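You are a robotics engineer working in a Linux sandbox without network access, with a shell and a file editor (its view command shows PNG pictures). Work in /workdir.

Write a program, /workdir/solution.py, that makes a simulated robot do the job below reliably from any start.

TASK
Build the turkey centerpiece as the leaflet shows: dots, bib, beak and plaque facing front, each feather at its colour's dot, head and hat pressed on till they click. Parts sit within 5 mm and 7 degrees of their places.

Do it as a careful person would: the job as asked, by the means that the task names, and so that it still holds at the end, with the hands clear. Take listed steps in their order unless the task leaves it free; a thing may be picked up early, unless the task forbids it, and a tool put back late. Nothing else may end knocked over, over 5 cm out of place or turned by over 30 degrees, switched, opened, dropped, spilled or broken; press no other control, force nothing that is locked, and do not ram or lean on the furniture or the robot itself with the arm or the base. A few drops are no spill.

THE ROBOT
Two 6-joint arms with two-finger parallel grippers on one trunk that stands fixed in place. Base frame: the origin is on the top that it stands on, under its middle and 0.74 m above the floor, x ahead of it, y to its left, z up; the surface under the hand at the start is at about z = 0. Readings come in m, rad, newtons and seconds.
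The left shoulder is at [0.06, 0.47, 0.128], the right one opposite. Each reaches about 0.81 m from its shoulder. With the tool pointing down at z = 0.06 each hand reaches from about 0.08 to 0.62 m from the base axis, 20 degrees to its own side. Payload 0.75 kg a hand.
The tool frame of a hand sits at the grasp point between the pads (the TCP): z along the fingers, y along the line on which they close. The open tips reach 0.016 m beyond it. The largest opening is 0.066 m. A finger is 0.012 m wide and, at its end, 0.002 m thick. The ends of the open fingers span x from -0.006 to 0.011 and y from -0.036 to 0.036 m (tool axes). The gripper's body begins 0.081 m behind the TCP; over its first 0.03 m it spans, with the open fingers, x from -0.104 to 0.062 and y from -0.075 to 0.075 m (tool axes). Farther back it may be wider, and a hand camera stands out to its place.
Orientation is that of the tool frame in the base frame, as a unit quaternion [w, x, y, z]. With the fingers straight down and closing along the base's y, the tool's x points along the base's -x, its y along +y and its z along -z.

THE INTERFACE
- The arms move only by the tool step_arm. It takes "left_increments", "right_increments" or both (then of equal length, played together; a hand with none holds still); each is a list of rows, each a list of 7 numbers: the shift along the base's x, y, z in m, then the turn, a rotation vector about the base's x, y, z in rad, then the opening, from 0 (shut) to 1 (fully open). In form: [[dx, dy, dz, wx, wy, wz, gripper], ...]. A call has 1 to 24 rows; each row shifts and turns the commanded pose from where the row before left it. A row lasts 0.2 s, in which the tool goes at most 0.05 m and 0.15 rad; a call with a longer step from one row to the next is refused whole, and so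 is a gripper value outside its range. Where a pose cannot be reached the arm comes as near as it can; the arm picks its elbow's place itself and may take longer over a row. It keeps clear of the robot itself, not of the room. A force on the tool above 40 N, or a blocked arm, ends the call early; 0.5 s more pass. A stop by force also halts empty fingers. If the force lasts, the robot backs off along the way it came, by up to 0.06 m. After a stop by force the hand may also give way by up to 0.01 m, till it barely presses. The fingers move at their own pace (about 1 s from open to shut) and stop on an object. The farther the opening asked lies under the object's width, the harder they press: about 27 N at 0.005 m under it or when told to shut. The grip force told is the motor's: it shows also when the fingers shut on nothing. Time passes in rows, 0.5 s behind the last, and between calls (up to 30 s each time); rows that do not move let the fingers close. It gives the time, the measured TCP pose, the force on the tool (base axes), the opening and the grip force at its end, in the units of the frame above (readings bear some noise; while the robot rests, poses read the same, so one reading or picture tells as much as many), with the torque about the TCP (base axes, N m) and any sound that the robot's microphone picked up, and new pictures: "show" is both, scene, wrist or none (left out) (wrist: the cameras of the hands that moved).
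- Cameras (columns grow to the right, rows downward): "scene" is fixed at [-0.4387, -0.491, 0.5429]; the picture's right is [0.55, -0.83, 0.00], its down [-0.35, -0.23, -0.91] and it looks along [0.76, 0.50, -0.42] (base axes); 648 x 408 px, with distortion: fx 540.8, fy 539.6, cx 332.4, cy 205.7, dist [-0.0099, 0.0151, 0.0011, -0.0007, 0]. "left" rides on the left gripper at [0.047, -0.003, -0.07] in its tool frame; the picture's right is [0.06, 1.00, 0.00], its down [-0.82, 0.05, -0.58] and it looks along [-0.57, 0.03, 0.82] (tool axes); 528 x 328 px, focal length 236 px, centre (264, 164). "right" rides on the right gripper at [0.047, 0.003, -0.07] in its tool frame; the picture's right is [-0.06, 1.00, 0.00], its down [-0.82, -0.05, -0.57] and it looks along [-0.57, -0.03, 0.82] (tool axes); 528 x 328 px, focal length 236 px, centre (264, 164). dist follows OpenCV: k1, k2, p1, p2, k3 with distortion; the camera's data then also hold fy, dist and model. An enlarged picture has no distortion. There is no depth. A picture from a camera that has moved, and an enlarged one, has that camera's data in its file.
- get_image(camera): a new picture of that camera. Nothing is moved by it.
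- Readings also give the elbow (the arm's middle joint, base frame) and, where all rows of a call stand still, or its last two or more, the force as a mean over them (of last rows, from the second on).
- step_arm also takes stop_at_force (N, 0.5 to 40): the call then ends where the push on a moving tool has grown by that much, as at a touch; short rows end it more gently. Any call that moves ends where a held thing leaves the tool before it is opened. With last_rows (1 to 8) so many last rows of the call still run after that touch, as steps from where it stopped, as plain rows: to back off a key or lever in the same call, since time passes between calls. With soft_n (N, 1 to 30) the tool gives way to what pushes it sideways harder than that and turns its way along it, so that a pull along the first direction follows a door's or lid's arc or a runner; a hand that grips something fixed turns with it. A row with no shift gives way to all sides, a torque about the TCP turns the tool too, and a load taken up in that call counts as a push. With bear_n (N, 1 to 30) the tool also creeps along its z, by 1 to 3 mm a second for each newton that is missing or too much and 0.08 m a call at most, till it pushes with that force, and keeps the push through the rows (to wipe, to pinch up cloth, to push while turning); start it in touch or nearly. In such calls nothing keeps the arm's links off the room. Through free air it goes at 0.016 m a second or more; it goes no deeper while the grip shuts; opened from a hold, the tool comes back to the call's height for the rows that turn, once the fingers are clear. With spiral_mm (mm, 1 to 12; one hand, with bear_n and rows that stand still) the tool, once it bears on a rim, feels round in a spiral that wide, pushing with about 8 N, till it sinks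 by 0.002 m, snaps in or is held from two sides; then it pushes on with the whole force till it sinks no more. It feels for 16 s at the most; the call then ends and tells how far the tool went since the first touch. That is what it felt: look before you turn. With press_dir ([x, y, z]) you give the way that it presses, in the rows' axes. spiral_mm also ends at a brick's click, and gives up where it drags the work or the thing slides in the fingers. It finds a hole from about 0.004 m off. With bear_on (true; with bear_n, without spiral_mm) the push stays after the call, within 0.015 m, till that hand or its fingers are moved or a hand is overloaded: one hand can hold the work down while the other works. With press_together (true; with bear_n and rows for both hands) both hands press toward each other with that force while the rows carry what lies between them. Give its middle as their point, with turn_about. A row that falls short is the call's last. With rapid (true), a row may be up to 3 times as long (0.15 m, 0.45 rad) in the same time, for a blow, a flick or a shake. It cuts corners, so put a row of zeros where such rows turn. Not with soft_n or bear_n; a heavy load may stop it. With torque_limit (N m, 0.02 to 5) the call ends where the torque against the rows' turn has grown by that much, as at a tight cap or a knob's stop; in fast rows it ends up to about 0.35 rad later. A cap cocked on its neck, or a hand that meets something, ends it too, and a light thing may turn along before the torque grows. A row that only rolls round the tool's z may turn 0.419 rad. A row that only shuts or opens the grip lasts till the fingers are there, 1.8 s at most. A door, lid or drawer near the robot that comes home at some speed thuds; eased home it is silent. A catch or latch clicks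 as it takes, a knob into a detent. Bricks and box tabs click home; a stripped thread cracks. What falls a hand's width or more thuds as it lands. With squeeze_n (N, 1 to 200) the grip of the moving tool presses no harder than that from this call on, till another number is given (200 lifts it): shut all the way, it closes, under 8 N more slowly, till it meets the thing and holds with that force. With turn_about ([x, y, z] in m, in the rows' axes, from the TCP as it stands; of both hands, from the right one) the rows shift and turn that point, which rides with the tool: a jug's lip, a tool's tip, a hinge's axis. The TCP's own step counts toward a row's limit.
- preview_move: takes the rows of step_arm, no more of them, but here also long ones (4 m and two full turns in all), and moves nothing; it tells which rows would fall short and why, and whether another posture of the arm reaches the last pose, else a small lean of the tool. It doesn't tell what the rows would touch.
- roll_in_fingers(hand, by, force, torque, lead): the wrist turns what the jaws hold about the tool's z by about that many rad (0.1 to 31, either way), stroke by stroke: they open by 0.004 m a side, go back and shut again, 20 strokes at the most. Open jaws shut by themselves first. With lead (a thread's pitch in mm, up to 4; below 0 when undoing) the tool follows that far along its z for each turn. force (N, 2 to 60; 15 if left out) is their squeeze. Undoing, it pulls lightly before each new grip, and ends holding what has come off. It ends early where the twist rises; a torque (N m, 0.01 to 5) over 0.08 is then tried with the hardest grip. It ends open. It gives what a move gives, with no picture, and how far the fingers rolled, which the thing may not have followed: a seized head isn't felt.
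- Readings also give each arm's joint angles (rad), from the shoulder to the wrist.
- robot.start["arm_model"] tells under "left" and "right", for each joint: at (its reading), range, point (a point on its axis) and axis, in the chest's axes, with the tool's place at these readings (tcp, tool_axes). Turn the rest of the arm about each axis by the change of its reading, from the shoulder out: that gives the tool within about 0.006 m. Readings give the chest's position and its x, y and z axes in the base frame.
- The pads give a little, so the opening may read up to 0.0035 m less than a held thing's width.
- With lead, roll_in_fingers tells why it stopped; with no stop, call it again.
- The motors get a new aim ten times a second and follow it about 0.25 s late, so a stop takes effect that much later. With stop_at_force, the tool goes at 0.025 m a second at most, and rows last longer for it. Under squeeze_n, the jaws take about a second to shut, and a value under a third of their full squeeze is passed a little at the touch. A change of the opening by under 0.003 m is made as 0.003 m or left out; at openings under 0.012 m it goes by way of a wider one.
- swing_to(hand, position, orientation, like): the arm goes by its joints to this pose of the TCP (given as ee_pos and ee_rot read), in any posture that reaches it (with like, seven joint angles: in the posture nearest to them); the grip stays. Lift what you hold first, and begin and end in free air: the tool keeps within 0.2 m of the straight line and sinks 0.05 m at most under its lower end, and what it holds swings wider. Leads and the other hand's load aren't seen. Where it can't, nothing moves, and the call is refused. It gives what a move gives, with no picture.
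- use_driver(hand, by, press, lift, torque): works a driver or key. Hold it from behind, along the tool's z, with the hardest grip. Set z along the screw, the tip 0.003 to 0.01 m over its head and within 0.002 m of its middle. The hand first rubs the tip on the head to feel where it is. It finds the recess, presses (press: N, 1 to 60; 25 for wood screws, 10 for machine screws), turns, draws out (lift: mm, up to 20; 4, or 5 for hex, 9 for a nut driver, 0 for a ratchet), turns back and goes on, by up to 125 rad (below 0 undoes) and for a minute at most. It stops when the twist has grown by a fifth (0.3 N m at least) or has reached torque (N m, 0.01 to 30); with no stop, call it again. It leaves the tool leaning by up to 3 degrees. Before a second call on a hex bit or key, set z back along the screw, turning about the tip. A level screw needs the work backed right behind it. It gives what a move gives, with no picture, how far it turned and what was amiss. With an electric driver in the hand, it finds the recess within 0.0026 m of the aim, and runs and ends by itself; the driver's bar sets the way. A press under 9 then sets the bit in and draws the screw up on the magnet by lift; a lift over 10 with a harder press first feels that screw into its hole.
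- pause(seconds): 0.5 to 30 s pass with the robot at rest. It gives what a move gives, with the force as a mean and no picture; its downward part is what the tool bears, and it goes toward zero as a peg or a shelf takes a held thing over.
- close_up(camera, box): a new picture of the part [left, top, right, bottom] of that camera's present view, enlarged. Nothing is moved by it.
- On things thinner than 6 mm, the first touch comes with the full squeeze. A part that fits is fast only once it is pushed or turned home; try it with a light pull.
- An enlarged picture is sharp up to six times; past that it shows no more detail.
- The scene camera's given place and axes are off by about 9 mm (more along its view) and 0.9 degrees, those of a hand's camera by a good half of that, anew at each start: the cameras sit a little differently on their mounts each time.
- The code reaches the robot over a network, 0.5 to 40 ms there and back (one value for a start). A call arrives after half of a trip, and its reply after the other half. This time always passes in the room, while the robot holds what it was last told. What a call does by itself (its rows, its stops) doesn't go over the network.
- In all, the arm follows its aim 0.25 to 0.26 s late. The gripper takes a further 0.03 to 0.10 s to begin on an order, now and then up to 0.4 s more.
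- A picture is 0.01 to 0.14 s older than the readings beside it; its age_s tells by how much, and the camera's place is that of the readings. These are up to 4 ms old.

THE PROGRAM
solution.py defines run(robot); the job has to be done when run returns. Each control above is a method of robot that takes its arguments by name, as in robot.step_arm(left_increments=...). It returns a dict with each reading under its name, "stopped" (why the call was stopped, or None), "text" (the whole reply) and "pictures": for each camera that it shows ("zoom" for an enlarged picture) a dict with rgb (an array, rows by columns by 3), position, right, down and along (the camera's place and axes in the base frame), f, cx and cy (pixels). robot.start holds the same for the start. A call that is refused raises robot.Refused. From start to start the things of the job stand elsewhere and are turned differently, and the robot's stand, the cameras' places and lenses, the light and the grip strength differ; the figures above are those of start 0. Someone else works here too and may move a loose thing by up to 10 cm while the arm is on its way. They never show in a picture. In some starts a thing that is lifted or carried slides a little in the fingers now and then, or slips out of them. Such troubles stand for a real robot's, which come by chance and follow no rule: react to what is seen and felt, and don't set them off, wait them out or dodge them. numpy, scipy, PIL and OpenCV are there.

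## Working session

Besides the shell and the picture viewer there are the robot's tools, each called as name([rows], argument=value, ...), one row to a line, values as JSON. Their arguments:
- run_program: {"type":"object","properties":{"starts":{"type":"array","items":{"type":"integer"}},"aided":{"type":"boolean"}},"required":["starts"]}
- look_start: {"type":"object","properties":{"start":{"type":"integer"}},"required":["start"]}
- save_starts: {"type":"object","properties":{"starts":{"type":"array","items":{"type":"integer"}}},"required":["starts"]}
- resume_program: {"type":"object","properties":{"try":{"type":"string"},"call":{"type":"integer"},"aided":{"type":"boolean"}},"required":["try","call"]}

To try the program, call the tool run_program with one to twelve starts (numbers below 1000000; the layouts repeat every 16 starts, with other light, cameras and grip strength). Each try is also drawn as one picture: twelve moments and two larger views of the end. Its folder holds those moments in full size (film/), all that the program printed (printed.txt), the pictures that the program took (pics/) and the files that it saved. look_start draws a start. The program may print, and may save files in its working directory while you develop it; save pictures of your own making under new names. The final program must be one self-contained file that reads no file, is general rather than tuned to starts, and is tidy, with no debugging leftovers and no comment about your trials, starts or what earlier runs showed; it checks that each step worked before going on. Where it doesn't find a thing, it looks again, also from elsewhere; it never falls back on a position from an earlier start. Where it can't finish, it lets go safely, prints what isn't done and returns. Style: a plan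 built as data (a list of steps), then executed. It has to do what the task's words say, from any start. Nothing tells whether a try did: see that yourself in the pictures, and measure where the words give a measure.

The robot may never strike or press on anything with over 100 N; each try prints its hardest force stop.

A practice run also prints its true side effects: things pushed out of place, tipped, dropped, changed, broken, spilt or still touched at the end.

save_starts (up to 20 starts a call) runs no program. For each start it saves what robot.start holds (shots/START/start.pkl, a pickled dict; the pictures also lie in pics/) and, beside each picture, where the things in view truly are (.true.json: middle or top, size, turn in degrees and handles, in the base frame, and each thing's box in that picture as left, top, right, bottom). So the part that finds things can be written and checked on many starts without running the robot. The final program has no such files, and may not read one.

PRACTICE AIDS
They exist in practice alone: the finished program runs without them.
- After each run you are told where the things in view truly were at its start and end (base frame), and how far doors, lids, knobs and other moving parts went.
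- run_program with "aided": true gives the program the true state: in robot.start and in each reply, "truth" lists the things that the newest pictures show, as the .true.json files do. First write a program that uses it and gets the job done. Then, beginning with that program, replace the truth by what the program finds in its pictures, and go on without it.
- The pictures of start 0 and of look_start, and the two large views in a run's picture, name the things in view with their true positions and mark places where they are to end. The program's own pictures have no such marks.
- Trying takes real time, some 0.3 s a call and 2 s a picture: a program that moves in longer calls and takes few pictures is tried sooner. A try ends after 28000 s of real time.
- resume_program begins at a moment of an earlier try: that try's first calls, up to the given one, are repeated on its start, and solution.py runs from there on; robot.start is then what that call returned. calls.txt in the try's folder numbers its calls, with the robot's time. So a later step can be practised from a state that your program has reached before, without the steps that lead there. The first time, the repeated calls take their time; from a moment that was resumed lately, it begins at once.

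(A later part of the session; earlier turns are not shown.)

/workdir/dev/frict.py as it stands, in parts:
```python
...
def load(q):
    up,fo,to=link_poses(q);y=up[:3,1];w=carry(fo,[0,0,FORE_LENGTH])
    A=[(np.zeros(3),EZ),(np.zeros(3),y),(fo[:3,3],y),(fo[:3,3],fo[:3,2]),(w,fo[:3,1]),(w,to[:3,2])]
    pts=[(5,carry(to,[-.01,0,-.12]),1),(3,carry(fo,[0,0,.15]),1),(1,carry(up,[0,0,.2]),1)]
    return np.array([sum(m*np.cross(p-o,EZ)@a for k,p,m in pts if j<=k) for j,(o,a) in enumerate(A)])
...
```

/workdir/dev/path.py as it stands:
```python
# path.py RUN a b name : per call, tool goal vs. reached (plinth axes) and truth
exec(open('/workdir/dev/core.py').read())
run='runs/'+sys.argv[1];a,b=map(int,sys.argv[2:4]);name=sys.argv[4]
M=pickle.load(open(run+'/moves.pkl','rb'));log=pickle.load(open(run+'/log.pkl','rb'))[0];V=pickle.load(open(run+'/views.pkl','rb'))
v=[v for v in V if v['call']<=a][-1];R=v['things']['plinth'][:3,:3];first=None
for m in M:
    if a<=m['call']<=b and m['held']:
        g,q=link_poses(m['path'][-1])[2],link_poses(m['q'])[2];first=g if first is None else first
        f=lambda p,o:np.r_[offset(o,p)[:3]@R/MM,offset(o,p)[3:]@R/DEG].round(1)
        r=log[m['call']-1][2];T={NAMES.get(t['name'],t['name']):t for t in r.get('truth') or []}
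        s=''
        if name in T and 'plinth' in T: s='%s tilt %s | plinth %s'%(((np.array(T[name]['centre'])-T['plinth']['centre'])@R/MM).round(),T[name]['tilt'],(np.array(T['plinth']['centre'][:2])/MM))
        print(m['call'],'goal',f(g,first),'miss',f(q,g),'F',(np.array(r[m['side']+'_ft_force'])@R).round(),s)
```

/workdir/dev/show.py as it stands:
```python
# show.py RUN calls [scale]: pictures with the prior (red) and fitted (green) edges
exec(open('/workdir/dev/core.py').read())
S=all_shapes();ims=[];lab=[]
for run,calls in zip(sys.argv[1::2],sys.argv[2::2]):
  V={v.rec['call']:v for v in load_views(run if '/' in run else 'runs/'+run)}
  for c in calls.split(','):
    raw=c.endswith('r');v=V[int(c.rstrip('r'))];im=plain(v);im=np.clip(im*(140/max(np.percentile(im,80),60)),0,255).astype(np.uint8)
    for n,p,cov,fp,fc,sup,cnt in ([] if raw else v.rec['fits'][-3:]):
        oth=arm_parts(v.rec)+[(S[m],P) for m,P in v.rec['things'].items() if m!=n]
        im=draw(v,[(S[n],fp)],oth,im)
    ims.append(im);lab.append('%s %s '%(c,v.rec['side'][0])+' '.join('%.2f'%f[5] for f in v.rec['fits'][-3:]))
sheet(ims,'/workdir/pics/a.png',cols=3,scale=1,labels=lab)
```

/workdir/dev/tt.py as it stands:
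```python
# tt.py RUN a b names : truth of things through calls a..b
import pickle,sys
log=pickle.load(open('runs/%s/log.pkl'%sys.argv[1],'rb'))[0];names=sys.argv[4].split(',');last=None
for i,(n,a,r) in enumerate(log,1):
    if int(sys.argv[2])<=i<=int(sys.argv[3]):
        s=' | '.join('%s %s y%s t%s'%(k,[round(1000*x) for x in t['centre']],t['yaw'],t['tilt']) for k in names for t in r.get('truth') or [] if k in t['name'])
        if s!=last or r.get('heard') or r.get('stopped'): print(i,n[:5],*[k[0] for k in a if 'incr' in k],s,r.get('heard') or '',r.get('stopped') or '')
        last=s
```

run_program(starts=[49,81,50,52,53,54,55,56,57,58,59,60], aided=true)

```text
start 49: the program ran to its end; ended at 1389 s after 651 calls; force stops 0; side effects: none; picture: runs/032_start49/film.png
truly, at the start (base frame, m): turkey plinth middle [0.353, 0.12, 0.016], turned -122.0 degrees; tail fan middle [0.411, -0.227, 0.041], turned -81.0 degrees; purple feather middle [0.322, 0.404, 0.066], turned -83.0 degrees; red feather middle [0.236, 0.362, 0.066], turned -83.0 degrees; orange feather middle [0.217, 0.479, 0.066], turned -83.0 degrees; yellow feather middle [0.329, 0.342, 0.066], turned -83.0 degrees; green feather middle [0.243, 0.301, 0.066], turned -83.0 degrees; teal feather middle [0.315, 0.465, 0.066], turned -83.0 degrees; pink feather middle [0.229, 0.424, 0.066], turned -83.0 degrees; turkey body middle [0.468, -0.095, 0.045], turned -152.0 degrees; thanks plaque middle [0.234, -0.115, 0.018], turned -124.0 degrees; turkey head middle [0.325, -0.114, 0.021], turned -76.0 degrees; pilgrim hat middle [0.308, -0.264, 0.014], turned -33.0 degrees; turkey leaflet middle [0.636, 0.509, 0.133], turned -81.0 degrees; feather holder middle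 [0.277, 0.398, 0.013], turned -83.0 degrees; yellow tempera bottle middle [0.735, -0.35, 0.071], turned 0.0 degrees
truly, at the end (base frame, m): turkey plinth middle [0.338, 0.071, 0.016], turned 33.0 degrees; tail fan middle [0.308, 0.118, 0.062], turned 32.0 degrees; purple feather middle [0.23, 0.071, 0.087], turned -148.0 degrees; red feather middle [0.25, 0.082, 0.115], turned -148.0 degrees; orange feather middle [0.276, 0.098, 0.133], turned 32.0 degrees; yellow feather middle [0.31, 0.119, 0.14], turned 32.0 degrees; green feather middle [0.339, 0.138, 0.133], turned 32.0 degrees; teal feather middle [0.365, 0.156, 0.115], turned 32.0 degrees; pink feather middle [0.384, 0.167, 0.087], turned -148.0 degrees; turkey body middle [0.339, 0.069, 0.066], turned 32.0 degrees; thanks plaque middle [0.37, 0.021, 0.039], turned 33.0 degrees; turkey head middle [0.341, 0.065, 0.126], turned 32.0 degrees; pilgrim hat middle [0.339, 0.069, 0.154], turned -149.0 degrees; feather holder middle [0.277, 0.398, 0.013], turned -83.0 degrees; turkey leaflet middle [0.636, 0.509, 0.133], turned -81.0 degrees
The turkey is built.
OK fan 0.5/-1/0 yel 2.8/-1/3 gre 2.3/-1/3 ora 2.3/-1/3 red 2.3/-1/3 pur 3.6/-1/3 tea 3.2/-1/3 pin 2.5/-1/3 bod 0.6/-1/0 hea 0.8/-1/0 hat 0.3/0/0 pla 0.8/0/0

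start 81: the program ran to its end; ended at 1990 s after 849 calls; force stops 0; side effects: none; picture: runs/032_start81/film.png
truly, at the start (base frame, m): turkey plinth middle [0.353, 0.12, 0.016], turned -122.0 degrees; tail fan middle [0.411, -0.227, 0.041], turned -81.0 degrees; purple feather middle [0.322, 0.404, 0.066], turned -83.0 degrees; red feather middle [0.236, 0.362, 0.066], turned -83.0 degrees; orange feather middle [0.217, 0.479, 0.066], turned -83.0 degrees; yellow feather middle [0.329, 0.342, 0.066], turned -83.0 degrees; green feather middle [0.243, 0.301, 0.066], turned -83.0 degrees; teal feather middle [0.315, 0.465, 0.066], turned -83.0 degrees; pink feather middle [0.229, 0.424, 0.066], turned -83.0 degrees; turkey body middle [0.468, -0.095, 0.045], turned -152.0 degrees; thanks plaque middle [0.234, -0.115, 0.018], turned -124.0 degrees; turkey head middle [0.325, -0.114, 0.021], turned -76.0 degrees; pilgrim hat middle [0.308, -0.264, 0.014], turned -33.0 degrees; feather holder middle [0.277, 0.398, 0.013], turned -83.0 degrees; turkey leaflet middle [0.636, 0.509, 0.133], turned -81.0 degrees; yellow tempera bottle middle [0.735, -0.35, 0.071], turned 0.0 degrees
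truly, at the end (base frame, m): turkey plinth middle [0.335, 0.07, 0.016], turned 35.0 degrees; tail fan middle [0.303, 0.116, 0.062], turned 34.0 degrees; purple feather middle [0.228, 0.066, 0.087], turned -146.0 degrees; red feather middle [0.247, 0.078, 0.115], turned -146.0 degrees; orange feather middle [0.272, 0.095, 0.133], turned 34.0 degrees; yellow feather middle [0.305, 0.117, 0.14], turned 34.0 degrees; green feather middle [0.334, 0.138, 0.133], turned 34.0 degrees; teal feather middle [0.359, 0.156, 0.115], turned 34.0 degrees; pink feather middle [0.378, 0.168, 0.087], turned 34.0 degrees; turkey body middle [0.456, -0.191, 0.023], turned -108.0 degrees; thanks plaque middle [0.212, -0.103, 0.006], turned -119.0 degrees; turkey head middle [0.269, -0.116, 0.015], turned -124.0 degrees; pilgrim hat middle [0.308, -0.264, 0.014], turned -33.0 degrees; feather holder middle [0.278, 0.398, 0.013], turned -84.0 degrees; turkey leaflet middle [0.636, 0.509, 0.133], turned -81.0 degrees
Setback at 'stand the body in the plinth': the body is not where it was.
Setback at 'stand the body in the plinth': the right arm was stopped: stopped in row 14 (right hand): the held thing left the tool; the commanded pose is now the measured one.
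Setback at 'stand the body in the plinth': the body is nowhere to be seen.
Setback at 'stand the body in the plinth': the body is nowhere to be seen.
Setback at 'stand the body in the plinth': the body is nowhere to be seen.
Setback at 'stand the body in the plinth': the body is nowhere to be seen.
Not done: stand the body in the plinth; set the head on; press the head home; set the hat on; press the hat home; stand the plaque in the plinth; look the turkey over
BAD fan 0.2/-1/0 yel 2.5/-1/3 gre 3.2/-1/3 ora 2.3/-1/3 red 2.0/-1/3 pur 2.7/-1/3 tea 3.2/-1/3 pin 3.0/-1/3 **bod 288.7/-143/97 **hea 223.1/-159/123 **hat 361.7/0/0 **pla 203.0/-154/90

start 50: the program ran to its end; ended at 1462 s after 680 calls; force stops 0; side effects: none; picture: runs/032_start50/film.png
truly, at the start (base frame, m): turkey plinth middle [0.262, -0.075, 0.016], turned 177.0 degrees; tail fan middle [0.376, -0.269, 0.041], turned -85.0 degrees; purple feather middle [0.371, 0.201, 0.066], turned -118.0 degrees; red feather middle [0.277, 0.216, 0.066], turned -118.0 degrees; orange feather middle [0.336, 0.325, 0.066], turned -118.0 degrees; yellow feather middle [0.341, 0.146, 0.066], turned -118.0 degrees; green feather middle [0.247, 0.162, 0.066], turned -118.0 degrees; teal feather middle [0.4, 0.255, 0.066], turned -118.0 degrees; pink feather middle [0.306, 0.271, 0.066], turned -118.0 degrees; turkey body middle [0.524, -0.294, 0.045], turned 156.0 degrees; thanks plaque middle [0.163, -0.338, 0.018], turned -75.0 degrees; turkey head middle [0.265, -0.228, 0.021], turned -22.0 degrees; pilgrim hat middle [0.268, -0.367, 0.014], turned 84.0 degrees; feather holder middle [0.331, 0.222, 0.013], turned -118.0 degrees; turkey leaflet middle [0.621, 0.215, 0.133], turned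 -88.0 degrees
truly, at the end (base frame, m): turkey plinth middle [0.226, -0.026, 0.016], turned 20.0 degrees; tail fan middle [0.207, 0.027, 0.062], turned 20.0 degrees; purple feather middle [0.121, -0.003, 0.087], turned -160.0 degrees; red feather middle [0.142, 0.003, 0.115], turned 20.0 degrees; orange feather middle [0.171, 0.014, 0.133], turned -160.0 degrees; yellow feather middle [0.209, 0.028, 0.14], turned 20.0 degrees; green feather middle [0.242, 0.04, 0.133], turned 20.0 degrees; teal feather middle [0.271, 0.05, 0.115], turned 20.0 degrees; pink feather middle [0.292, 0.058, 0.087], turned 20.0 degrees; turkey body middle [0.226, -0.028, 0.066], turned 20.0 degrees; thanks plaque middle [0.246, -0.082, 0.039], turned 20.0 degrees; turkey head middle [0.228, -0.032, 0.126], turned 20.0 degrees; pilgrim hat middle [0.226, -0.028, 0.154], turned -107.0 degrees; yellow tempera bottle middle [0.685, -0.5, 0.071], turned 0.0 degrees
The turkey is built.
OK fan 0.4/0/0 yel 2.6/0/3 gre 2.6/0/3 ora 3.0/0/3 red 3.2/0/3 pur 2.8/0/3 tea 2.4/0/3 pin 2.4/0/3 bod 1.0/0/0 hea 0.7/0/0 hat 0.7/0/0 pla 0.6/0/0

start 52: the program ran to its end; ended at 1434 s after 637 calls; force stops 0; side effects: none; picture: runs/032_start52/film.png
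truly, at the start (base frame, m): turkey plinth middle [0.335, 0.112, 0.016], turned 172.0 degrees; tail fan middle [0.481, -0.148, 0.041], turned -102.0 degrees; purple feather middle [0.39, 0.432, 0.066], turned -54.0 degrees; red feather middle [0.335, 0.354, 0.066], turned -54.0 degrees; orange feather middle [0.262, 0.454, 0.066], turned -54.0 degrees; yellow feather middle [0.426, 0.382, 0.066], turned -54.0 degrees; green feather middle [0.371, 0.304, 0.066], turned -54.0 degrees; teal feather middle [0.353, 0.482, 0.066], turned -54.0 degrees; pink feather middle [0.298, 0.404, 0.066], turned -54.0 degrees; turkey body middle [0.062, -0.241, 0.045], turned 121.0 degrees; thanks plaque middle [0.18, -0.232, 0.018], turned -70.0 degrees; turkey head middle [0.416, -0.259, 0.021], turned -114.0 degrees; pilgrim hat middle [0.385, -0.401, 0.014], turned 175.0 degrees; feather holder middle [0.353, 0.405, 0.013], turned -54.0 degrees; turkey leaflet middle [0.646, 0.317, 0.133], turned -92.0 degrees
truly, at the end (base frame, m): turkey plinth middle [0.314, 0.055, 0.016], turned 33.0 degrees; tail fan middle [0.284, 0.102, 0.062], turned 33.0 degrees; purple feather middle [0.207, 0.054, 0.087], turned -147.0 degrees; red feather middle [0.226, 0.065, 0.115], turned -147.0 degrees; orange feather middle [0.252, 0.082, 0.133], turned -147.0 degrees; yellow feather middle [0.285, 0.103, 0.14], turned 33.0 degrees; green feather middle [0.315, 0.123, 0.133], turned 33.0 degrees; teal feather middle [0.341, 0.139, 0.115], turned 33.0 degrees; pink feather middle [0.36, 0.152, 0.087], turned 33.0 degrees; turkey body middle [0.315, 0.054, 0.066], turned 33.0 degrees; thanks plaque middle [0.347, 0.005, 0.039], turned 33.0 degrees; turkey head middle [0.318, 0.05, 0.126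], turned 32.0 degrees; pilgrim hat middle [0.315, 0.054, 0.154], turned -31.0 degrees; feather holder middle [0.353, 0.406, 0.013], turned -54.0 degrees
The turkey is built.
OK fan 0.5/0/0 yel 1.9/0/3 gre 2.9/0/3 ora 2.3/0/3 red 2.5/0/3 pur 2.4/0/3 tea 2.6/0/3 pin 2.9/0/3 bod 1.1/0/0 hea 0.9/-1/0 hat 0.7/0/0 pla 0.5/0/0

start 53: the program ran to its end; ended at 1418 s after 647 calls; force stops 0; side effects: none; picture: runs/032_start53/film.png
truly, at the start (base frame, m): turkey plinth middle [0.275, 0.09, 0.016], turned 163.0 degrees; tail fan middle [0.472, -0.252, 0.041], turned -112.0 degrees; purple feather middle [0.374, 0.336, 0.066], turned -99.0 degrees; red feather middle [0.281, 0.32, 0.066], turned -99.0 degrees; orange feather middle [0.3, 0.442, 0.066], turned -99.0 degrees; yellow feather middle [0.365, 0.275, 0.066], turned -99.0 degrees; green feather middle [0.271, 0.258, 0.066], turned -99.0 degrees; teal feather middle [0.384, 0.397, 0.066], turned -99.0 degrees; pink feather middle [0.291, 0.381, 0.066], turned -99.0 degrees; turkey body middle [0.101, -0.091, 0.045], turned 137.0 degrees; thanks plaque middle [0.279, -0.153, 0.018], turned -86.0 degrees; turkey head middle [0.336, -0.214, 0.021], turned -87.0 degrees; pilgrim hat middle [0.435, -0.417, 0.014], turned 27.0 degrees; feather holder middle [0.33, 0.343, 0.013], turned -99.0 degrees; turkey leaflet middle [0.664, 0.428, 0.133], turned -93.0 degrees
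truly, at the end (base frame, m): turkey plinth middle [0.315, 0.053, 0.016], turned 35.0 degrees; tail fan middle [0.283, 0.099, 0.062], turned 35.0 degrees; purple feather middle [0.208, 0.048, 0.087], turned -145.0 degrees; red feather middle [0.227, 0.06, 0.115], turned -145.0 degrees; orange feather middle [0.252, 0.077, 0.133], turned -145.0 degrees; yellow feather middle [0.285, 0.1, 0.14], turned 35.0 degrees; green feather middle [0.314, 0.12, 0.133], turned 35.0 degrees; teal feather middle [0.339, 0.138, 0.115], turned 35.0 degrees; pink feather middle [0.357, 0.151, 0.087], turned 35.0 degrees; turkey body middle [0.317, 0.052, 0.066], turned 35.0 degrees; thanks plaque middle [0.35, 0.004, 0.039], turned 35.0 degrees; turkey head middle [0.319, 0.048, 0.126], turned 35.0 degrees; pilgrim hat middle [0.317, 0.052, 0.154], turned -16.0 degrees; feather holder middle [0.33, 0.343, 0.013], turned -99.0 degrees; turkey leaflet middle [0.664, 0.428, 0.133], turned -93.0 degrees
The turkey is built.
OK fan 0.2/0/0 yel 2.5/0/3 gre 2.6/0/3 ora 2.8/0/3 red 2.3/0/3 pur 2.5/0/3 tea 2.6/0/3 pin 2.2/0/3 bod 1.2/0/0 hea 0.7/0/0 hat 1.1/0/0 pla 0.6/0/0

start 54: the program ran to its end; ended at 1318 s after 613 calls; force stops 0; side effects: none; picture: runs/032_start54/film.png
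truly, at the start (base frame, m): turkey plinth middle [0.232, -0.06, 0.016], turned 77.0 degrees; tail fan middle [0.467, -0.275, 0.041], turned -121.0 degrees; purple feather middle [0.284, 0.232, 0.066], turned -79.0 degrees; red feather middle [0.202, 0.185, 0.066], turned -79.0 degrees; orange feather middle [0.178, 0.306, 0.066], turned -79.0 degrees; yellow feather middle [0.296, 0.171, 0.066], turned -79.0 degrees; green feather middle [0.214, 0.124, 0.066], turned -79.0 degrees; teal feather middle [0.272, 0.293, 0.066], turned -79.0 degrees; pink feather middle [0.19, 0.246, 0.066], turned -79.0 degrees; turkey body middle [0.067, -0.124, 0.045], turned 23.0 degrees; thanks plaque middle [0.195, -0.292, 0.018], turned -79.0 degrees; turkey head middle [0.275, -0.402, 0.021], turned -108.0 degrees; pilgrim hat middle [0.392, -0.414, 0.014], turned -21.0 degrees; feather holder middle [0.24, 0.224, 0.013], turned -79.0 degrees; turkey leaflet middle [0.548, 0.352, 0.133], turned -82.0 degrees
truly, at the end (base frame, m): turkey plinth middle [0.223, -0.01, 0.016], turned 22.0 degrees; tail fan middle [0.201, 0.041, 0.062], turned 22.0 degrees; purple feather middle [0.117, 0.007, 0.087], turned -158.0 degrees; red feather middle [0.138, 0.016, 0.115], turned -158.0 degrees; orange feather middle [0.166, 0.027, 0.133], turned -158.0 degrees; yellow feather middle [0.203, 0.042, 0.14], turned 22.0 degrees; green feather middle [0.236, 0.056, 0.133], turned 22.0 degrees; teal feather middle [0.264, 0.067, 0.115], turned 22.0 degrees; pink feather middle [0.285, 0.076, 0.087], turned 22.0 degrees; turkey body middle [0.223, -0.012, 0.066], turned 22.0 degrees; thanks plaque middle [0.246, -0.066, 0.039], turned 22.0 degrees; turkey head middle [0.225, -0.016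, 0.127], turned 22.0 degrees; pilgrim hat middle [0.223, -0.01, 0.155], turned 172.0 degrees; turkey leaflet middle [0.548, 0.352, 0.133], turned -82.0 degrees
The turkey is built.
OK fan 1.4/0/0 yel 1.1/0/3 gre 1.8/0/3 ora 4.0/0/3 red 3.2/0/3 pur 3.4/0/3 tea 1.1/0/3 pin 1.6/0/3 bod 1.0/0/0 hea 1.0/0/3 hat 2.3/0/3 pla 0.6/0/0

start 55: the program ran to its end; ended at 1396 s after 641 calls; force stops 0; side effects: none; picture: runs/032_start55/film.png
truly, at the start (base frame, m): turkey plinth middle [0.359, 0.048, 0.016], turned 80.0 degrees; tail fan middle [0.485, -0.281, 0.041], turned -57.0 degrees; purple feather middle [0.326, 0.332, 0.066], turned -87.0 degrees; red feather middle [0.238, 0.296, 0.066], turned -87.0 degrees; orange feather middle [0.231, 0.419, 0.066], turned -87.0 degrees; yellow feather middle [0.329, 0.27, 0.066], turned -87.0 degrees; green feather middle [0.241, 0.234, 0.066], turned -87.0 degrees; teal feather middle [0.322, 0.394, 0.066], turned -87.0 degrees; pink feather middle [0.234, 0.357, 0.066], turned -87.0 degrees; turkey body middle [0.436, -0.131, 0.045], turned -143.0 degrees; thanks plaque middle [0.097, -0.174, 0.018], turned -94.0 degrees; turkey head middle [0.395, -0.252, 0.021], turned -8.0 degrees; feather holder middle [0.281, 0.329, 0.013], turned -87.0 degrees; yellow tempera bottle middle [0.685, -0.45, 0.071], turned 0.0 degrees; brown tempera bottle middle [0.705, -0.54, 0.071], turned 0.0 degrees; turkey leaflet middle [0.62, 0.316, 0.133], turned -88.0 degrees
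truly, at the end (base frame, m): turkey plinth middle [0.318, 0.053, 0.016], turned 35.0 degrees; tail fan middle [0.286, 0.099, 0.062], turned 36.0 degrees; purple feather middle [0.212, 0.046, 0.087], turned -144.0 degrees; red feather middle [0.23, 0.059, 0.115], turned -144.0 degrees; orange feather middle [0.255, 0.076, 0.133], turned -144.0 degrees; yellow feather middle [0.284, 0.097, 0.14], turned 36.0 degrees; green feather middle [0.316, 0.121, 0.133], turned 36.0 degrees; teal feather middle [0.341, 0.139, 0.115], turned 36.0 degrees; pink feather middle [0.359, 0.152, 0.087], turned 36.0 degrees; turkey body middle [0.32, 0.051, 0.066], turned 35.0 degrees; thanks plaque middle [0.353, 0.005, 0.039], turned 35.0 degrees; turkey head middle [0.322, 0.047, 0.126], turned 35.0 degrees; pilgrim hat middle [0.32, 0.051, 0.154], turned -176.0 degrees; feather holder middle [0.281, 0.329, 0.013], turned -87.0 degrees; turkey leaflet middle [0.62, 0.316, 0.133], turned -88.0 degrees; yellow tempera bottle middle [0.685, -0.45, 0.071], turned 0.0 degrees
The turkey is built.
OK fan 0.2/1/0 yel 2.7/1/3 gre 2.5/1/3 ora 3.5/1/3 red 2.9/1/3 pur 2.6/1/3 tea 2.7/1/3 pin 2.6/1/3 bod 0.8/0/0 hea 0.4/0/0 hat 0.9/0/0 pla 1.3/0/0

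start 56: the program ran to its end; ended at 1382 s after 631 calls; force stops 0; side effects: none; picture: runs/032_start56/film.png
truly, at the start (base frame, m): turkey plinth middle [0.262, 0.149, 0.016], turned 2.0 degrees; tail fan middle [0.365, -0.26, 0.041], turned -80.0 degrees; purple feather middle [0.396, 0.469, 0.066], turned -61.0 degrees; red feather middle [0.332, 0.398, 0.066], turned -61.0 degrees; orange feather middle [0.272, 0.507, 0.066], turned -61.0 degrees; yellow feather middle [0.425, 0.414, 0.066], turned -61.0 degrees; green feather middle [0.362, 0.344, 0.066], turned -61.0 degrees; teal feather middle [0.366, 0.523, 0.066], turned -61.0 degrees; pink feather middle [0.302, 0.452, 0.066], turned -61.0 degrees; turkey body middle [0.49, -0.011, 0.045], turned -4.0 degrees; thanks plaque middle [0.178, -0.153, 0.018], turned -54.0 degrees; turkey head middle [0.267, -0.194, 0.021], turned -114.0 degrees; pilgrim hat middle [0.165, -0.368, 0.014], turned -115.0 degrees; feather holder middle [0.356, 0.447, 0.013], turned -61.0 degrees; turkey leaflet middle [0.626, 0.44, 0.133], turned -78.0 degrees; red tempera bottle middle [0.705, -0.26, 0.071], turned 0.0 degrees
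truly, at the end (base frame, m): turkey plinth middle [0.313, 0.049, 0.016], turned 31.0 degrees; tail fan middle [0.284, 0.097, 0.062], turned 31.0 degrees; purple feather middle [0.206, 0.05, 0.087], turned -149.0 degrees; red feather middle [0.226, 0.062, 0.115], turned -149.0 degrees; orange feather middle [0.252, 0.078, 0.133], turned 31.0 degrees; yellow feather middle [0.286, 0.099, 0.14], turned 31.0 degrees; green feather middle [0.316, 0.117, 0.133], turned 31.0 degrees; teal feather middle [0.342, 0.133, 0.115], turned 31.0 degrees; pink feather middle [0.361, 0.145, 0.087], turned 31.0 degrees; turkey body middle [0.314, 0.047, 0.066], turned 31.0 degrees; thanks plaque middle [0.344, -0.002, 0.039], turned 31.0 degrees; turkey head middle [0.316, 0.043, 0.126], turned 31.0 degrees; pilgrim hat middle [0.314, 0.047, 0.154], turned 90.0 degrees; feather holder middle [0.356, 0.447, 0.013], turned -61.0 degrees; turkey leaflet middle [0.626, 0.44, 0.133], turned -78.0 degrees
The turkey is built.
OK fan 0.2/0/0 yel 2.8/0/3 gre 2.7/0/3 ora 2.3/0/3 red 2.1/0/3 pur 2.7/0/3 tea 2.5/0/3 pin 2.7/0/3 bod 0.5/0/0 hea 0.6/0/0 hat 0.3/0/0 pla 0.4/0/0

start 57: the program ran to its end; ended at 1476 s after 649 calls; force stops 0; side effects: none; picture: runs/032_start57/film.png
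truly, at the start (base frame, m): turkey plinth middle [0.196, -0.021, 0.016], turned 152.0 degrees; tail fan middle [0.46, -0.201, 0.041], turned -126.0 degrees; purple feather middle [0.446, 0.264, 0.066], turned -87.0 degrees; red feather middle [0.358, 0.229, 0.066], turned -87.0 degrees; orange feather middle [0.352, 0.353, 0.066], turned -87.0 degrees; yellow feather middle [0.45, 0.202, 0.066], turned -87.0 degrees; green feather middle [0.361, 0.167, 0.066], turned -87.0 degrees; teal feather middle [0.443, 0.326, 0.066], turned -87.0 degrees; pink feather middle [0.355, 0.291, 0.066], turned -87.0 degrees; turkey body middle [0.192, -0.19, 0.045], turned -78.0 degrees; thanks plaque middle [0.084, -0.301, 0.018], turned -56.0 degrees; pilgrim hat middle [0.298, -0.354, 0.014], turned 129.0 degrees; feather holder middle [0.402, 0.262, 0.013], turned -87.0 degrees; turkey leaflet middle [0.618, 0.199, 0.133], turned -87.0 degrees; red tempera bottle middle [0.705, -0.36, 0.071], turned 0.0 degrees; yellow tempera bottle middle [0.685, -0.45, 0.071], turned 0.0 degrees
truly, at the end (base frame, m): turkey plinth middle [0.251, 0.015, 0.016], turned 24.0 degrees; tail fan middle [0.228, 0.066, 0.062], turned 24.0 degrees; purple feather middle [0.145, 0.029, 0.087], turned -156.0 degrees; red feather middle [0.165, 0.038, 0.115], turned 24.0 degrees; orange feather middle [0.193, 0.051, 0.133], turned 24.0 degrees; yellow feather middle [0.23, 0.067, 0.14], turned 24.0 degrees; green feather middle [0.262, 0.081, 0.133], turned 24.0 degrees; teal feather middle [0.29, 0.095, 0.115], turned 24.0 degrees; pink feather middle [0.31, 0.104, 0.087], turned 24.0 degrees; turkey body middle [0.252, 0.013, 0.066], turned 24.0 degrees; thanks plaque middle [0.276, -0.04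, 0.039], turned 24.0 degrees; turkey head middle [0.254, 0.009, 0.126], turned 24.0 degrees; pilgrim hat middle [0.252, 0.013, 0.154], turned 8.0 degrees; feather holder middle [0.401, 0.262, 0.013], turned -87.0 degrees; yellow tempera bottle middle [0.685, -0.45, 0.071], turned 0.0 degrees
The turkey is built.
OK fan 0.3/0/0 yel 2.0/0/3 gre 1.9/0/3 ora 3.3/0/3 red 3.4/0/3 pur 2.7/0/3 tea 2.6/0/3 pin 2.2/0/3 bod 0.5/0/0 hea 0.4/0/0 hat 0.3/0/0 pla 0.6/0/0

start 58: the program ran to its end; ended at 1348 s after 611 calls; force stops 0; side effects: none; picture: runs/032_start58/film.png
truly, at the start (base frame, m): turkey plinth middle [0.299, -0.017, 0.016], turned 54.0 degrees; tail fan middle [0.505, -0.274, 0.041], turned -109.0 degrees; purple feather middle [0.271, 0.317, 0.066], turned -64.0 degrees; red feather middle [0.203, 0.25, 0.066], turned -64.0 degrees; orange feather middle [0.149, 0.361, 0.066], turned -64.0 degrees; yellow feather middle [0.298, 0.261, 0.066], turned -64.0 degrees; green feather middle [0.231, 0.194, 0.066], turned -64.0 degrees; teal feather middle [0.243, 0.373, 0.066], turned -64.0 degrees; pink feather middle [0.176, 0.305, 0.066], turned -64.0 degrees; turkey body middle [0.078, -0.308, 0.045], turned 72.0 degrees; thanks plaque middle [0.298, -0.366, 0.018], turned -82.0 degrees; turkey head middle [0.372, -0.34, 0.021], turned -174.0 degrees; pilgrim hat middle [0.346, -0.526, 0.014], turned -58.0 degrees; feather holder middle [0.23, 0.297, 0.013], turned -64.0 degrees
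truly, at the end (base frame, m): turkey plinth middle [0.305, 0.052, 0.016], turned 31.0 degrees; tail fan middle [0.276, 0.1, 0.062], turned 31.0 degrees; purple feather middle [0.197, 0.055, 0.087], turned -149.0 degrees; red feather middle [0.217, 0.066, 0.115], turned -149.0 degrees; orange feather middle [0.243, 0.081, 0.133], turned 31.0 degrees; yellow feather middle [0.278, 0.101, 0.14], turned 31.0 degrees; green feather middle [0.308, 0.119, 0.133], turned 31.0 degrees; teal feather middle [0.335, 0.135, 0.115], turned 31.0 degrees; pink feather middle [0.354, 0.146, 0.087], turned -149.0 degrees; turkey body middle [0.306, 0.05, 0.066], turned 30.0 degrees; thanks plaque middle [0.335, 0.001, 0.039], turned 31.0 degrees; turkey head middle [0.308, 0.046, 0.126], turned 31.0 degrees; pilgrim hat middle [0.305, 0.05, 0.154], turned -41.0 degrees; turkey leaflet middle [0.567, 0.354, 0.133], turned -87.0 degrees; feather holder middle [0.23, 0.298, 0.013], turned -64.0 degrees
The turkey is built.
OK fan 0.2/0/0 yel 2.2/0/3 gre 2.1/0/3 ora 3.3/0/3 red 2.7/0/3 pur 3.4/0/3 tea 2.6/0/3 pin 2.2/0/3 bod 0.5/-1/0 hea 0.6/0/0 hat 1.1/0/0 pla 1.0/0/0

start 59: the program ran to its end; ended at 1404 s after 629 calls; force stops 0; side effects: none; picture: runs/032_start59/film.png
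truly, at the start (base frame, m): turkey plinth middle [0.385, 0.011, 0.016], turned -77.0 degrees; tail fan middle [0.503, -0.245, 0.041], turned -59.0 degrees; purple feather middle [0.344, 0.302, 0.066], turned -72.0 degrees; red feather middle [0.269, 0.244, 0.066], turned -72.0 degrees; orange feather middle [0.23, 0.362, 0.066], turned -72.0 degrees; yellow feather middle [0.364, 0.243, 0.066], turned -72.0 degrees; green feather middle [0.288, 0.185, 0.066], turned -72.0 degrees; teal feather middle [0.325, 0.361, 0.066], turned -72.0 degrees; pink feather middle [0.249, 0.303, 0.066], turned -72.0 degrees; turkey body middle [0.302, -0.232, 0.045], turned 175.0 degrees; thanks plaque middle [0.175, -0.262, 0.018], turned -77.0 degrees; turkey head middle [0.262, -0.351, 0.021], turned -50.0 degrees; pilgrim hat middle [0.399, -0.365, 0.014], turned 63.0 degrees; feather holder middle [0.302, 0.288, 0.013], turned -72.0 degrees; turkey leaflet middle [0.659, 0.281, 0.133], turned -88.0 degrees
truly, at the end (base frame, m): turkey plinth middle [0.279, 0.036, 0.016], turned 24.0 degrees; tail fan middle [0.255, 0.086, 0.062], turned 24.0 degrees; purple feather middle [0.172, 0.05, 0.087], turned 24.0 degrees; red feather middle [0.193, 0.058, 0.115], turned -156.0 degrees; orange feather middle [0.221, 0.07, 0.133], turned 24.0 degrees; yellow feather middle [0.253, 0.085, 0.14], turned 24.0 degrees; green feather middle [0.29, 0.101, 0.133], turned 24.0 degrees; teal feather middle [0.317, 0.116, 0.115], turned 24.0 degrees; pink feather middle [0.338, 0.124, 0.087], turned 24.0 degrees; turkey body middle [0.28, 0.034, 0.066], turned 24.0 degrees; thanks plaque middle [0.303, -0.019, 0.039], turned 24.0 degrees; turkey head middle [0.281, 0.03, 0.126], turned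 24.0 degrees; pilgrim hat middle [0.28, 0.034, 0.154], turned -157.0 degrees; feather holder middle [0.301, 0.288, 0.013], turned -72.0 degrees
The turkey is built.
OK fan 1.7/0/0 yel 3.9/0/3 gre 1.8/0/3 ora 4.3/0/3 red 3.9/0/3 pur 3.5/0/3 tea 2.2/0/3 pin 1.6/0/3 bod 0.5/0/0 hea 0.9/0/0 hat 0.3/0/0 pla 0.4/0/0

start 60: the program ran to its end; ended at 1339 s after 622 calls; force stops 0; side effects: none; picture: runs/032_start60/film.png
truly, at the start (base frame, m): turkey plinth middle [0.387, -0.028, 0.016], turned -103.0 degrees; tail fan middle [0.559, -0.243, 0.041], turned -93.0 degrees; purple feather middle [0.479, 0.301, 0.066], turned -83.0 degrees; red feather middle [0.393, 0.26, 0.066], turned -83.0 degrees; orange feather middle [0.379, 0.383, 0.066], turned -83.0 degrees; yellow feather middle [0.486, 0.239, 0.066], turned -83.0 degrees; green feather middle [0.4, 0.198, 0.066], turned -83.0 degrees; teal feather middle [0.472, 0.362, 0.066], turned -83.0 degrees; pink feather middle [0.386, 0.321, 0.066], turned -83.0 degrees; turkey body middle [0.246, -0.222, 0.045], turned -93.0 degrees; thanks plaque middle [0.147, -0.259, 0.018], turned -88.0 degrees; turkey head middle [0.389, -0.277, 0.021], turned -108.0 degrees; pilgrim hat middle [0.335, -0.494, 0.014], turned 51.0 degrees; feather holder middle [0.434, 0.296, 0.013], turned -83.0 degrees; turkey leaflet middle [0.668, 0.263, 0.133], turned -90.0 degrees
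truly, at the end (base frame, m): turkey plinth middle [0.316, 0.053, 0.016], turned 26.0 degrees; tail fan middle [0.291, 0.102, 0.062], turned 26.0 degrees; purple feather middle [0.21, 0.063, 0.087], turned 26.0 degrees; red feather middle [0.23, 0.072, 0.115], turned -154.0 degrees; orange feather middle [0.258, 0.086, 0.133], turned 26.0 degrees; yellow feather middle [0.293, 0.104, 0.14], turned 26.0 degrees; green feather middle [0.325, 0.119, 0.133], turned 26.0 degrees; teal feather middle [0.352, 0.133, 0.115], turned 26.0 degrees; pink feather middle [0.372, 0.143, 0.087], turned 26.0 degrees; turkey body middle [0.317, 0.051, 0.066], turned 27.0 degrees; thanks plaque middle [0.343, -0.001, 0.039], turned 26.0 degrees; feather holder middle [0.434, 0.296, 0.013], turned -84.0 degrees
The turkey is built.
OK fan 1.4/0/0 yel 1.8/0/3 gre 2.1/0/3 ora 2.8/0/3 red 3.4/0/3 pur 2.5/0/3 tea 1.6/0/3 pin 1.6/0/3 bod 0.5/1/0 hea 0.8/1/0 hat 0.3/0/0 pla 0.7/0/0
```

```bash
cd /workdir && grep -A30 '== stand the body' runs/032_start81/dev.txt | grep -v 'cmp' | cut -c1-170 | head -24; c=$(grep -m1 '== stand the body' runs/032_start81/dev.txt | tr -d '[' | cut -d']' -f1); python3 dev/tt.py 032_start81 $c $((c+70)) body,head,plaque | cut -c1-200 | head -40
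```

```text
[436] == stand the body in the plinth t 966 cpu 52
[442]    recheck sup 0.74 [-2.9 -2.1 -1.2  0.2  0.5 -4.7] lean 0.5/0
[445]    recheck sup 0.78 [ 0.1 -0.2  0.1 -0.   0.  -4.5] lean 0.5/0
[447]  took body right lean 10 op 17.8
[449]  bring body n 10 z 49 tilt 0
[457]  set down [ 0.46 -0.09]
[460] !! SETBACK in recheck : the body is not where it was
[469]  identify body [ 0.46 -0.09] True sup 0.81
[474]    recheck sup 0.86 [-2.2  3.4 -0.7  0.   0.3  0.2] lean 0.3/0
[476]    recheck sup 0.84 [ 0.4  0.1  0.3 -0.  -0.1  0.1] lean 0.2/0
[479]  took body right lean 30 op 17.8
[481] !! SETBACK in do : the right arm was stopped: stopped in row 14 (right hand): the held thing left the tool; the commanded pose is now the measured one
[494]  identify body [ 0.36 -0.08] False sup 0.06
[524]  identify body [ 0.44 -0.19] False sup 0.22
[532]  identify body [ 0.25 -0.09] False sup 0.03
[542]  identify body [ 0.73 -0.36] False sup 0.13
[546]  identify body [0.39 0.15] False sup -1.00
[579]  identify body [ 0.36 -0.08] False sup 0.13
[612]  identify body [ 0.45 -0.2 ] False sup 0.20
[622]  identify body [ 0.27 -0.1 ] False sup 0.19
[631]  identify body [ 0.73 -0.35] False sup 0.07
[656]  identify body [0.33 0.32] False sup -1.00
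[669]  identify body [ 0.36 -0.08] False sup 0.15
[697]  identify body [ 0.44 -0.18] False sup 0.15
436 close body [468, -95, 45] y-152.0 t0 | head [325, -114, 21] y-76.0 t0 | plaque [234, -115, 18] y-124.0 t0  
447 step_ r body [467, -95, 46] y-152.0 t0 | head [325, -114, 21] y-76.0 t0 | plaque [234, -115, 18] y-124.0 t0  
448 step_ r body [467, -95, 74] y-153.0 t0 | head [325, -114, 21] y-76.0 t0 | plaque [234, -115, 18] y-124.0 t0  
449 step_ r body [461, -83, 85] y-119.0 t1 | head [325, -114, 21] y-76.0 t0 | plaque [234, -115, 18] y-124.0 t0  
450 step_ r body [462, -83, 56] y-119.0 t1 | head [325, -114, 21] y-76.0 t0 | plaque [234, -115, 18] y-124.0 t0  
451 step_ r body [461, -85, 56] y-119.0 t0 | head [325, -114, 21] y-76.0 t0 | plaque [234, -115, 18] y-124.0 t0  
452 step_ r body [461, -83, 53] y-119.0 t0 | head [325, -114, 21] y-76.0 t0 | plaque [234, -115, 18] y-124.0 t0  
453 step_ r body [463, -84, 54] y-119.0 t1 | head [325, -114, 21] y-76.0 t0 | plaque [234, -115, 18] y-124.0 t0  
454 step_ r body [462, -84, 46] y-119.0 t0 | head [325, -114, 21] y-76.0 t0 | plaque [234, -115, 18] y-124.0 t0  
455 step_ r body [462, -84, 45] y-119.0 t0 | head [325, -114, 21] y-76.0 t0 | plaque [234, -115, 18] y-124.0 t0  
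459 step_ r body [458, -155, 45] y-125.0 t0 | head [325, -114, 21] y-76.0 t0 | plaque [234, -115, 18] y-124.0 t0  
461 swing body [457, -162, 45] y-124.0 t0 | head [325, -114, 21] y-76.0 t0 | plaque [234, -115, 18] y-124.0 t0  
479 step_ r body [459, -162, 46] y-124.0 t1 | head [325, -114, 21] y-76.0 t0 | plaque [234, -115, 18] y-124.0 t0  
480 step_ r body [459, -161, 75] y-124.0 t1 | head [325, -114, 21] y-76.0 t0 | plaque [234, -115, 18] y-124.0 t0  
481 step_ r body [459, -174, 26] y-110.0 t92 | head [270, -116, 15] y-119.0 t118 | plaque [212, -103, 6] y-119.0 t90  stopped in row 14 (right hand): the held thing left the tool; the commanded pose i
482 swing body [459, -181, 24] y-108.0 t97 | head [269, -116, 15] y-124.0 t123 | plaque [212, -103, 6] y-119.0 t90  
483 swing body [457, -187, 24] y-108.0 t97 | head [269, -116, 15] y-124.0 t123 | plaque [212, -103, 6] y-119.0 t90  
484 step_ r body [456, -191, 23] y-108.0 t97 | head [269, -116, 15] y-124.0 t123 | plaque [212, -103, 6] y-119.0 t90  
```

```bash
cd /workdir && python3 - <<'EOF'
import pickle,numpy as np
np.set_printoptions(precision=1,suppress=True,linewidth=200)
L,T=pickle.load(open('runs/032_start81/log.pkl','rb'))
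for c in [455,456,457,458,459,461,462,479,480,481,482]:
    n,a,r=L[c-1]
    if 'right_ee_pos' in r: print(c,n[:5],list(a)[0][:5],len(list(a.values())[0]),np.array(r['right_ee_pos'])*1000,'F',np.array(r['right_ft_force']),np.array2string(np.array(r['right_joint angles']),precision=2),'op %.1f'%(r['right_opening']*1000),r.get('heard'),'t %.1f'%r['t'])
rows=np.array(L[480][1]['right_increments']);p=np.array(L[479][2]['right_ee_pos'])
print(np.c_[(p+np.cumsum(rows[:,:3],0))*1000,np.degrees(rows[:,3:6])][:16])
EOF
sed -n '459,461p;481p' runs/032_start81/calls.txt | cut -c1-250; python3 dev/show.py 032_start81 460,476
```

```text
455 step_ right 3 [464.5 -93.9  92.4] F [5.5 4.9 0.5] [0.67 0.68 0.   1.02 0.22 1.35 2.16] op 34.8 None t 1003.2
456 step_ right 6 [465.3 -97.  116.5] F [2.8 2.6 0.1] [0.67 0.66 0.   0.98 0.22 1.41 2.16] op 34.8 None t 1005.0
457 step_ right 8 [ 462.9 -102.8  157.8] F [-10.7  -7.1  -3.2] [0.66 0.64 0.   0.88 0.22 1.54 2.17] op 34.8 None t 1007.1
458 step_ right 24 [455.9 -96.7 165. ] F [6.4 8.3 0.1] [ 0.9   0.6   0.    0.95 -0.41  1.49  0.1 ] op 34.8 None t 1012.6
459 step_ right 23 [424.  -77.6 119.1] F [ 1.3  2.3 -1.3] [ 1.09  0.65  0.    1.17 -0.82  1.42 -1.39] op 34.8 None t 1017.7
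461 swing hand 4 [424.  -77.5 119.1] F [3.5 5.3 0.4] [ 1.09  0.65  0.    1.17 -0.82  1.42 -1.39] op 34.8 None t 1018.5
462 swing hand 5 [423.9 -77.7 119.1] F [-1.  -0.7 -1.4] [ 1.09  0.65  0.    1.17 -0.82  1.42 -1.39] op 34.8 None t 1019.2
479 step_ right 3 [ 451.1 -162.7   84. ] F [-2.1 -1.9 -0.8] [ 0.84  0.6   0.    1.23 -0.45  1.43 -1.32] op 17.8 None t 1060.8
480 step_ right 7 [ 451.6 -161.7  113.4] F [ 2.4  3.4 -0.4] [ 0.84  0.58  0.    1.17 -0.44  1.5  -1.36] op 17.8 None t 1062.8
481 step_ right 24 [346.4 -91.7 140.8] F [-3.8 -5.  -2. ] [ 0.92  0.71  0.    0.82  0.    1.94 -0.13] op 0.0 None t 1068.2
482 swing hand 4 [346.6 -91.5 140.6] F [-4.9 -4.8 -1.8] [ 0.92  0.71  0.    0.82  0.    1.94 -0.13] op 0.0 None t 1068.9
[[ 451.3 -158.7  108.3   -0.1    0.4   -0.1]
 [ 449.7 -153.1  118.3    0.5    0.    -2.5]
 [ 448.2 -147.5  128.3    0.5    0.    -2.5]
 [ 435.5 -141.1  128.7    1.1    0.1   -5.6]
 [ 423.  -134.9  129.2    1.     0.2   -5.8]
 [ 410.9 -128.7  129.7    1.     0.2   -6.1]
 [ 399.2 -122.7  130.3    0.9    0.3   -6.3]
 [ 388.1 -116.7  130.9    0.9    0.4   -6.5]
 [ 377.6 -110.9  131.5    0.8    0.5   -6.7]
 [ 367.8 -105.1  132.2    0.8    0.5   -6.8]
 [ 358.7  -99.4  132.9    0.8    0.6   -6.8]
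 [ 353.1  -95.8  133.6    0.7    0.7   -7.3]
 [ 345.7  -90.   134.3    0.7    0.7   -6.8]
 [ 339.   -84.3  148.9    2.2   -0.3   -6.8]
 [ 331.8  -80.2  146.     0.     1.5   -6.7]
 [ 327.   -74.   146.6    0.6    1.    -6.7]]
459 1017.7 s step_arm
460 1017.7 s close_up
461 1018.5 s swing_to
481 1068.2 s step_arm
```

View /workdir/pics/a.png

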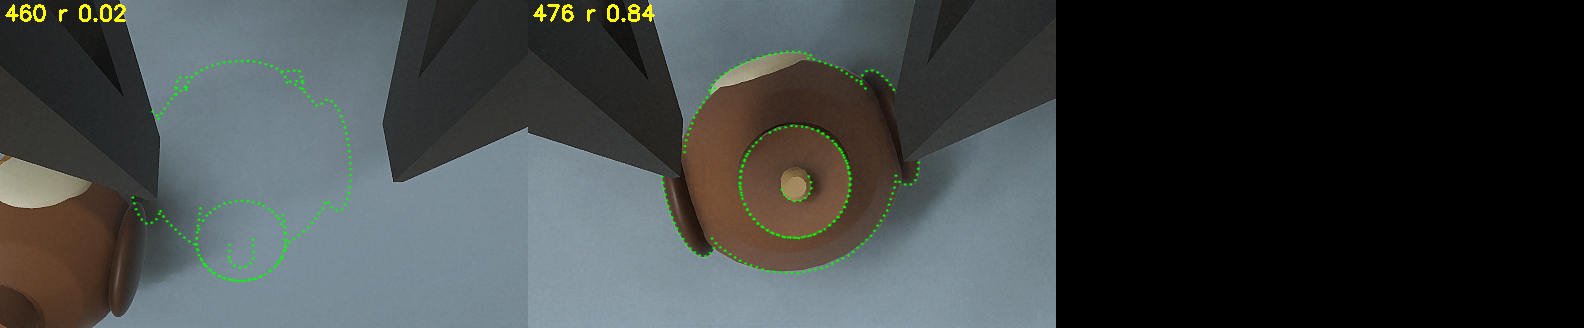

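```bash
cd /workdir && python3 dev/path.py 032_start81 458 459 body 2>&1 | cut -c1-170 | head -30; cat dev/gaps.py | head -20
```

```text
# gaps.py RUN calls : nearest approach of the working hand to each known thing
exec(open('/workdir/dev/core.py').read())
run='runs/'+sys.argv[1];V=pickle.load(open(run+'/views.pkl','rb'));M={m['call']:m for m in pickle.load(open(run+'/moves.pkl','rb'))};S=all_shapes()
for c in map(int,sys.argv[2:]):
    m=M[c];v=[v for v in V if v['call']<=c and v['side']==m['side']][-1];k=0 if m['side']=='left' else 1
    op,P=v['arms'][k];T0=P[0]
    for lab,q in(('goal',m['path'][-1]),('at',m['q'])):
        # rough: carry the calibrated pose along
        T=T0@inverse(link_poses(v['joints'])[2])@link_poses(q)[2];out=[]
        for n,p in v['things'].items():
            if n==m['held']: continue
            pts=carry(inverse(T)@p,np.vstack([s.skin(.002) for s in S[n].solids])) if 'feather' in n or n=='fan' else None
            if pts is None: continue
            for j,s in enumerate(hand_shape(round(op,4)).solids):
                d=(pts@s.planes[:,:3].T+s.planes[:,3]).max(1);i=d.argmin()
                if d[i]<.02: out.append('%s:s%d %.0f@%s'%(n[:3],j,d[i]*1000,(pts[i]*1000).round()))
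        print(c,lab,*out)
```

```bash
cd /workdir && cat dev/slides.py | head -40; python3 dev/slides.py 023 024 025 026 027 028 032 2>&1 | cut -c1-150 | tail -50; grep -l 'left the tool' runs/0{23,24,25,26,27,28,32}*/dev.txt | while read f; do echo $f $(grep -B6 -m1 'left the tool' $f | grep 'took\|left the' | cut -c1-95 | tr '\n' ' '); done
```

```text
# slides.py PREFIXES: how far each part was found from where it was gripped, at the first line-up
import sys,glob,re,numpy as np
for run in sorted(d for p in sys.argv[1:] for d in glob.glob('runs/'+p+'*')):
    out=[];cur=None
    for l in open(run+'/dev.txt'):
        m=re.search(r'took (\w+)',l)
        if m: cur=[m[1],np.zeros(6),l.split(']')[0][1:]]
        m=re.search(r'cmp .*?\[(.*?)\]',l)
        if m and cur: cur[1]+=np.array(m[1].split(),float)
        if cur and ('insert' in l or 'lined' in l):
            e=cur[1]
            if np.linalg.norm(e[:3])>6 or np.linalg.norm(e[3:5])>6: out.append('%s@%s %s'%(cur[0],cur[2],e.round().astype(int).tolist()))
            cur=None
    if out: print(run[5:],*out)
023_start1 purple@843 [6, 0, -4, -1, -4, 1] hat@1077 [-4, -3, -4, 0, -1, 0]
023_start7 orange@294 [3, 0, -6, 0, 0, 5]
024_start10 red@332 [8, 0, -3, -1, -4, 0] pink@433 [-9, 0, -5, -1, 6, 0]
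024_start14 fan@180 [-6, 1, -3, 0, 2, 0] purple@343 [9, 1, -9, -1, -4, 0]
024_start8 orange@290 [3, -1, -11, 0, -2, 0]
025_start22 orange@284 [8, 0, -2, 0, -3, 0]
025_start26 orange@271 [-6, -1, -6, 1, 2, 1] pink@402 [-8, 2, -6, -1, 4, 0]
027_start34 orange@271 [6, 2, -3, 0, -2, 0]
027_start38 yellow@209 [-2, -1, -7, 0, 1, 0] red@322 [5, 1, -5, 0, -1, 1] teal@390 [7, 0, -6, 0, -4, 0]
027_start39 orange@269 [1, 0, -11, 0, 2, 1]
027_start40 purple@340 [6, 0, 1, 0, -4, 1] body@436 [-6, -4, -1, -3, 3, 0]
027_start41 fan@197 [0, 0, -7, 0, 0, 0] yellow@230 [-6, 0, -9, 0, 3, 0] orange@295 [-3, -2, -9, 0, 2, 0] pink@422 [7, -1, -7, 1, -2, 1] hat@542 [-1, -
028_start36 purple@398 [6, 1, -5, 0, -4, 0]
028_start48 purple@325 [-5, 2, -3, 1, 2, 0]
032_start49 plaque@606 [-2, -1, -6, 0, 8, 0]
032_start53 orange@302 [5, 2, -5, 0, -1, 1] body@463 [-3, -3, -6, -2, 1, -2]
032_start56 red@323 [8, 0, -9, -1, -3, -1]
032_start57 green@270 [-5, -1, -6, 1, 3, 0]
032_start81 yellow@219 [-3, -3, -7, 1, 1, 0] red@318 [5, -1, -7, 0, -3, 0]
runs/023_start7/dev.txt [152] took plinth left lean 0 op 33.6 [171] took fan right lean 30 op 18.1 [173] !! SETBACK in do : the right arm was stopped: stopped in row 6 (right hand): the held thi
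runs/025_start22/dev.txt [448] took body right lean 10 op 17.8 [449] !! SETBACK in do : the right arm was stopped: stopped in row 6 (right hand): the held thi
runs/027_start36/dev.txt [160] took plinth left lean 0 op 33.7 [183] took fan right lean 0 op 18.1 [186] !! SETBACK in set_down : the right arm was stopped: stopped in row 17 (right hand): the h
runs/028_start36/dev.txt [498] took body right lean 20 op 17.8 [499] !! SETBACK in do : the right arm was stopped: stopped in row 7 (right hand): the held thi
runs/032_start81/dev.txt [479] took body right lean 30 op 17.8 [481] !! SETBACK in do : the right arm was stopped: stopped in row 14 (right hand): the held th
```

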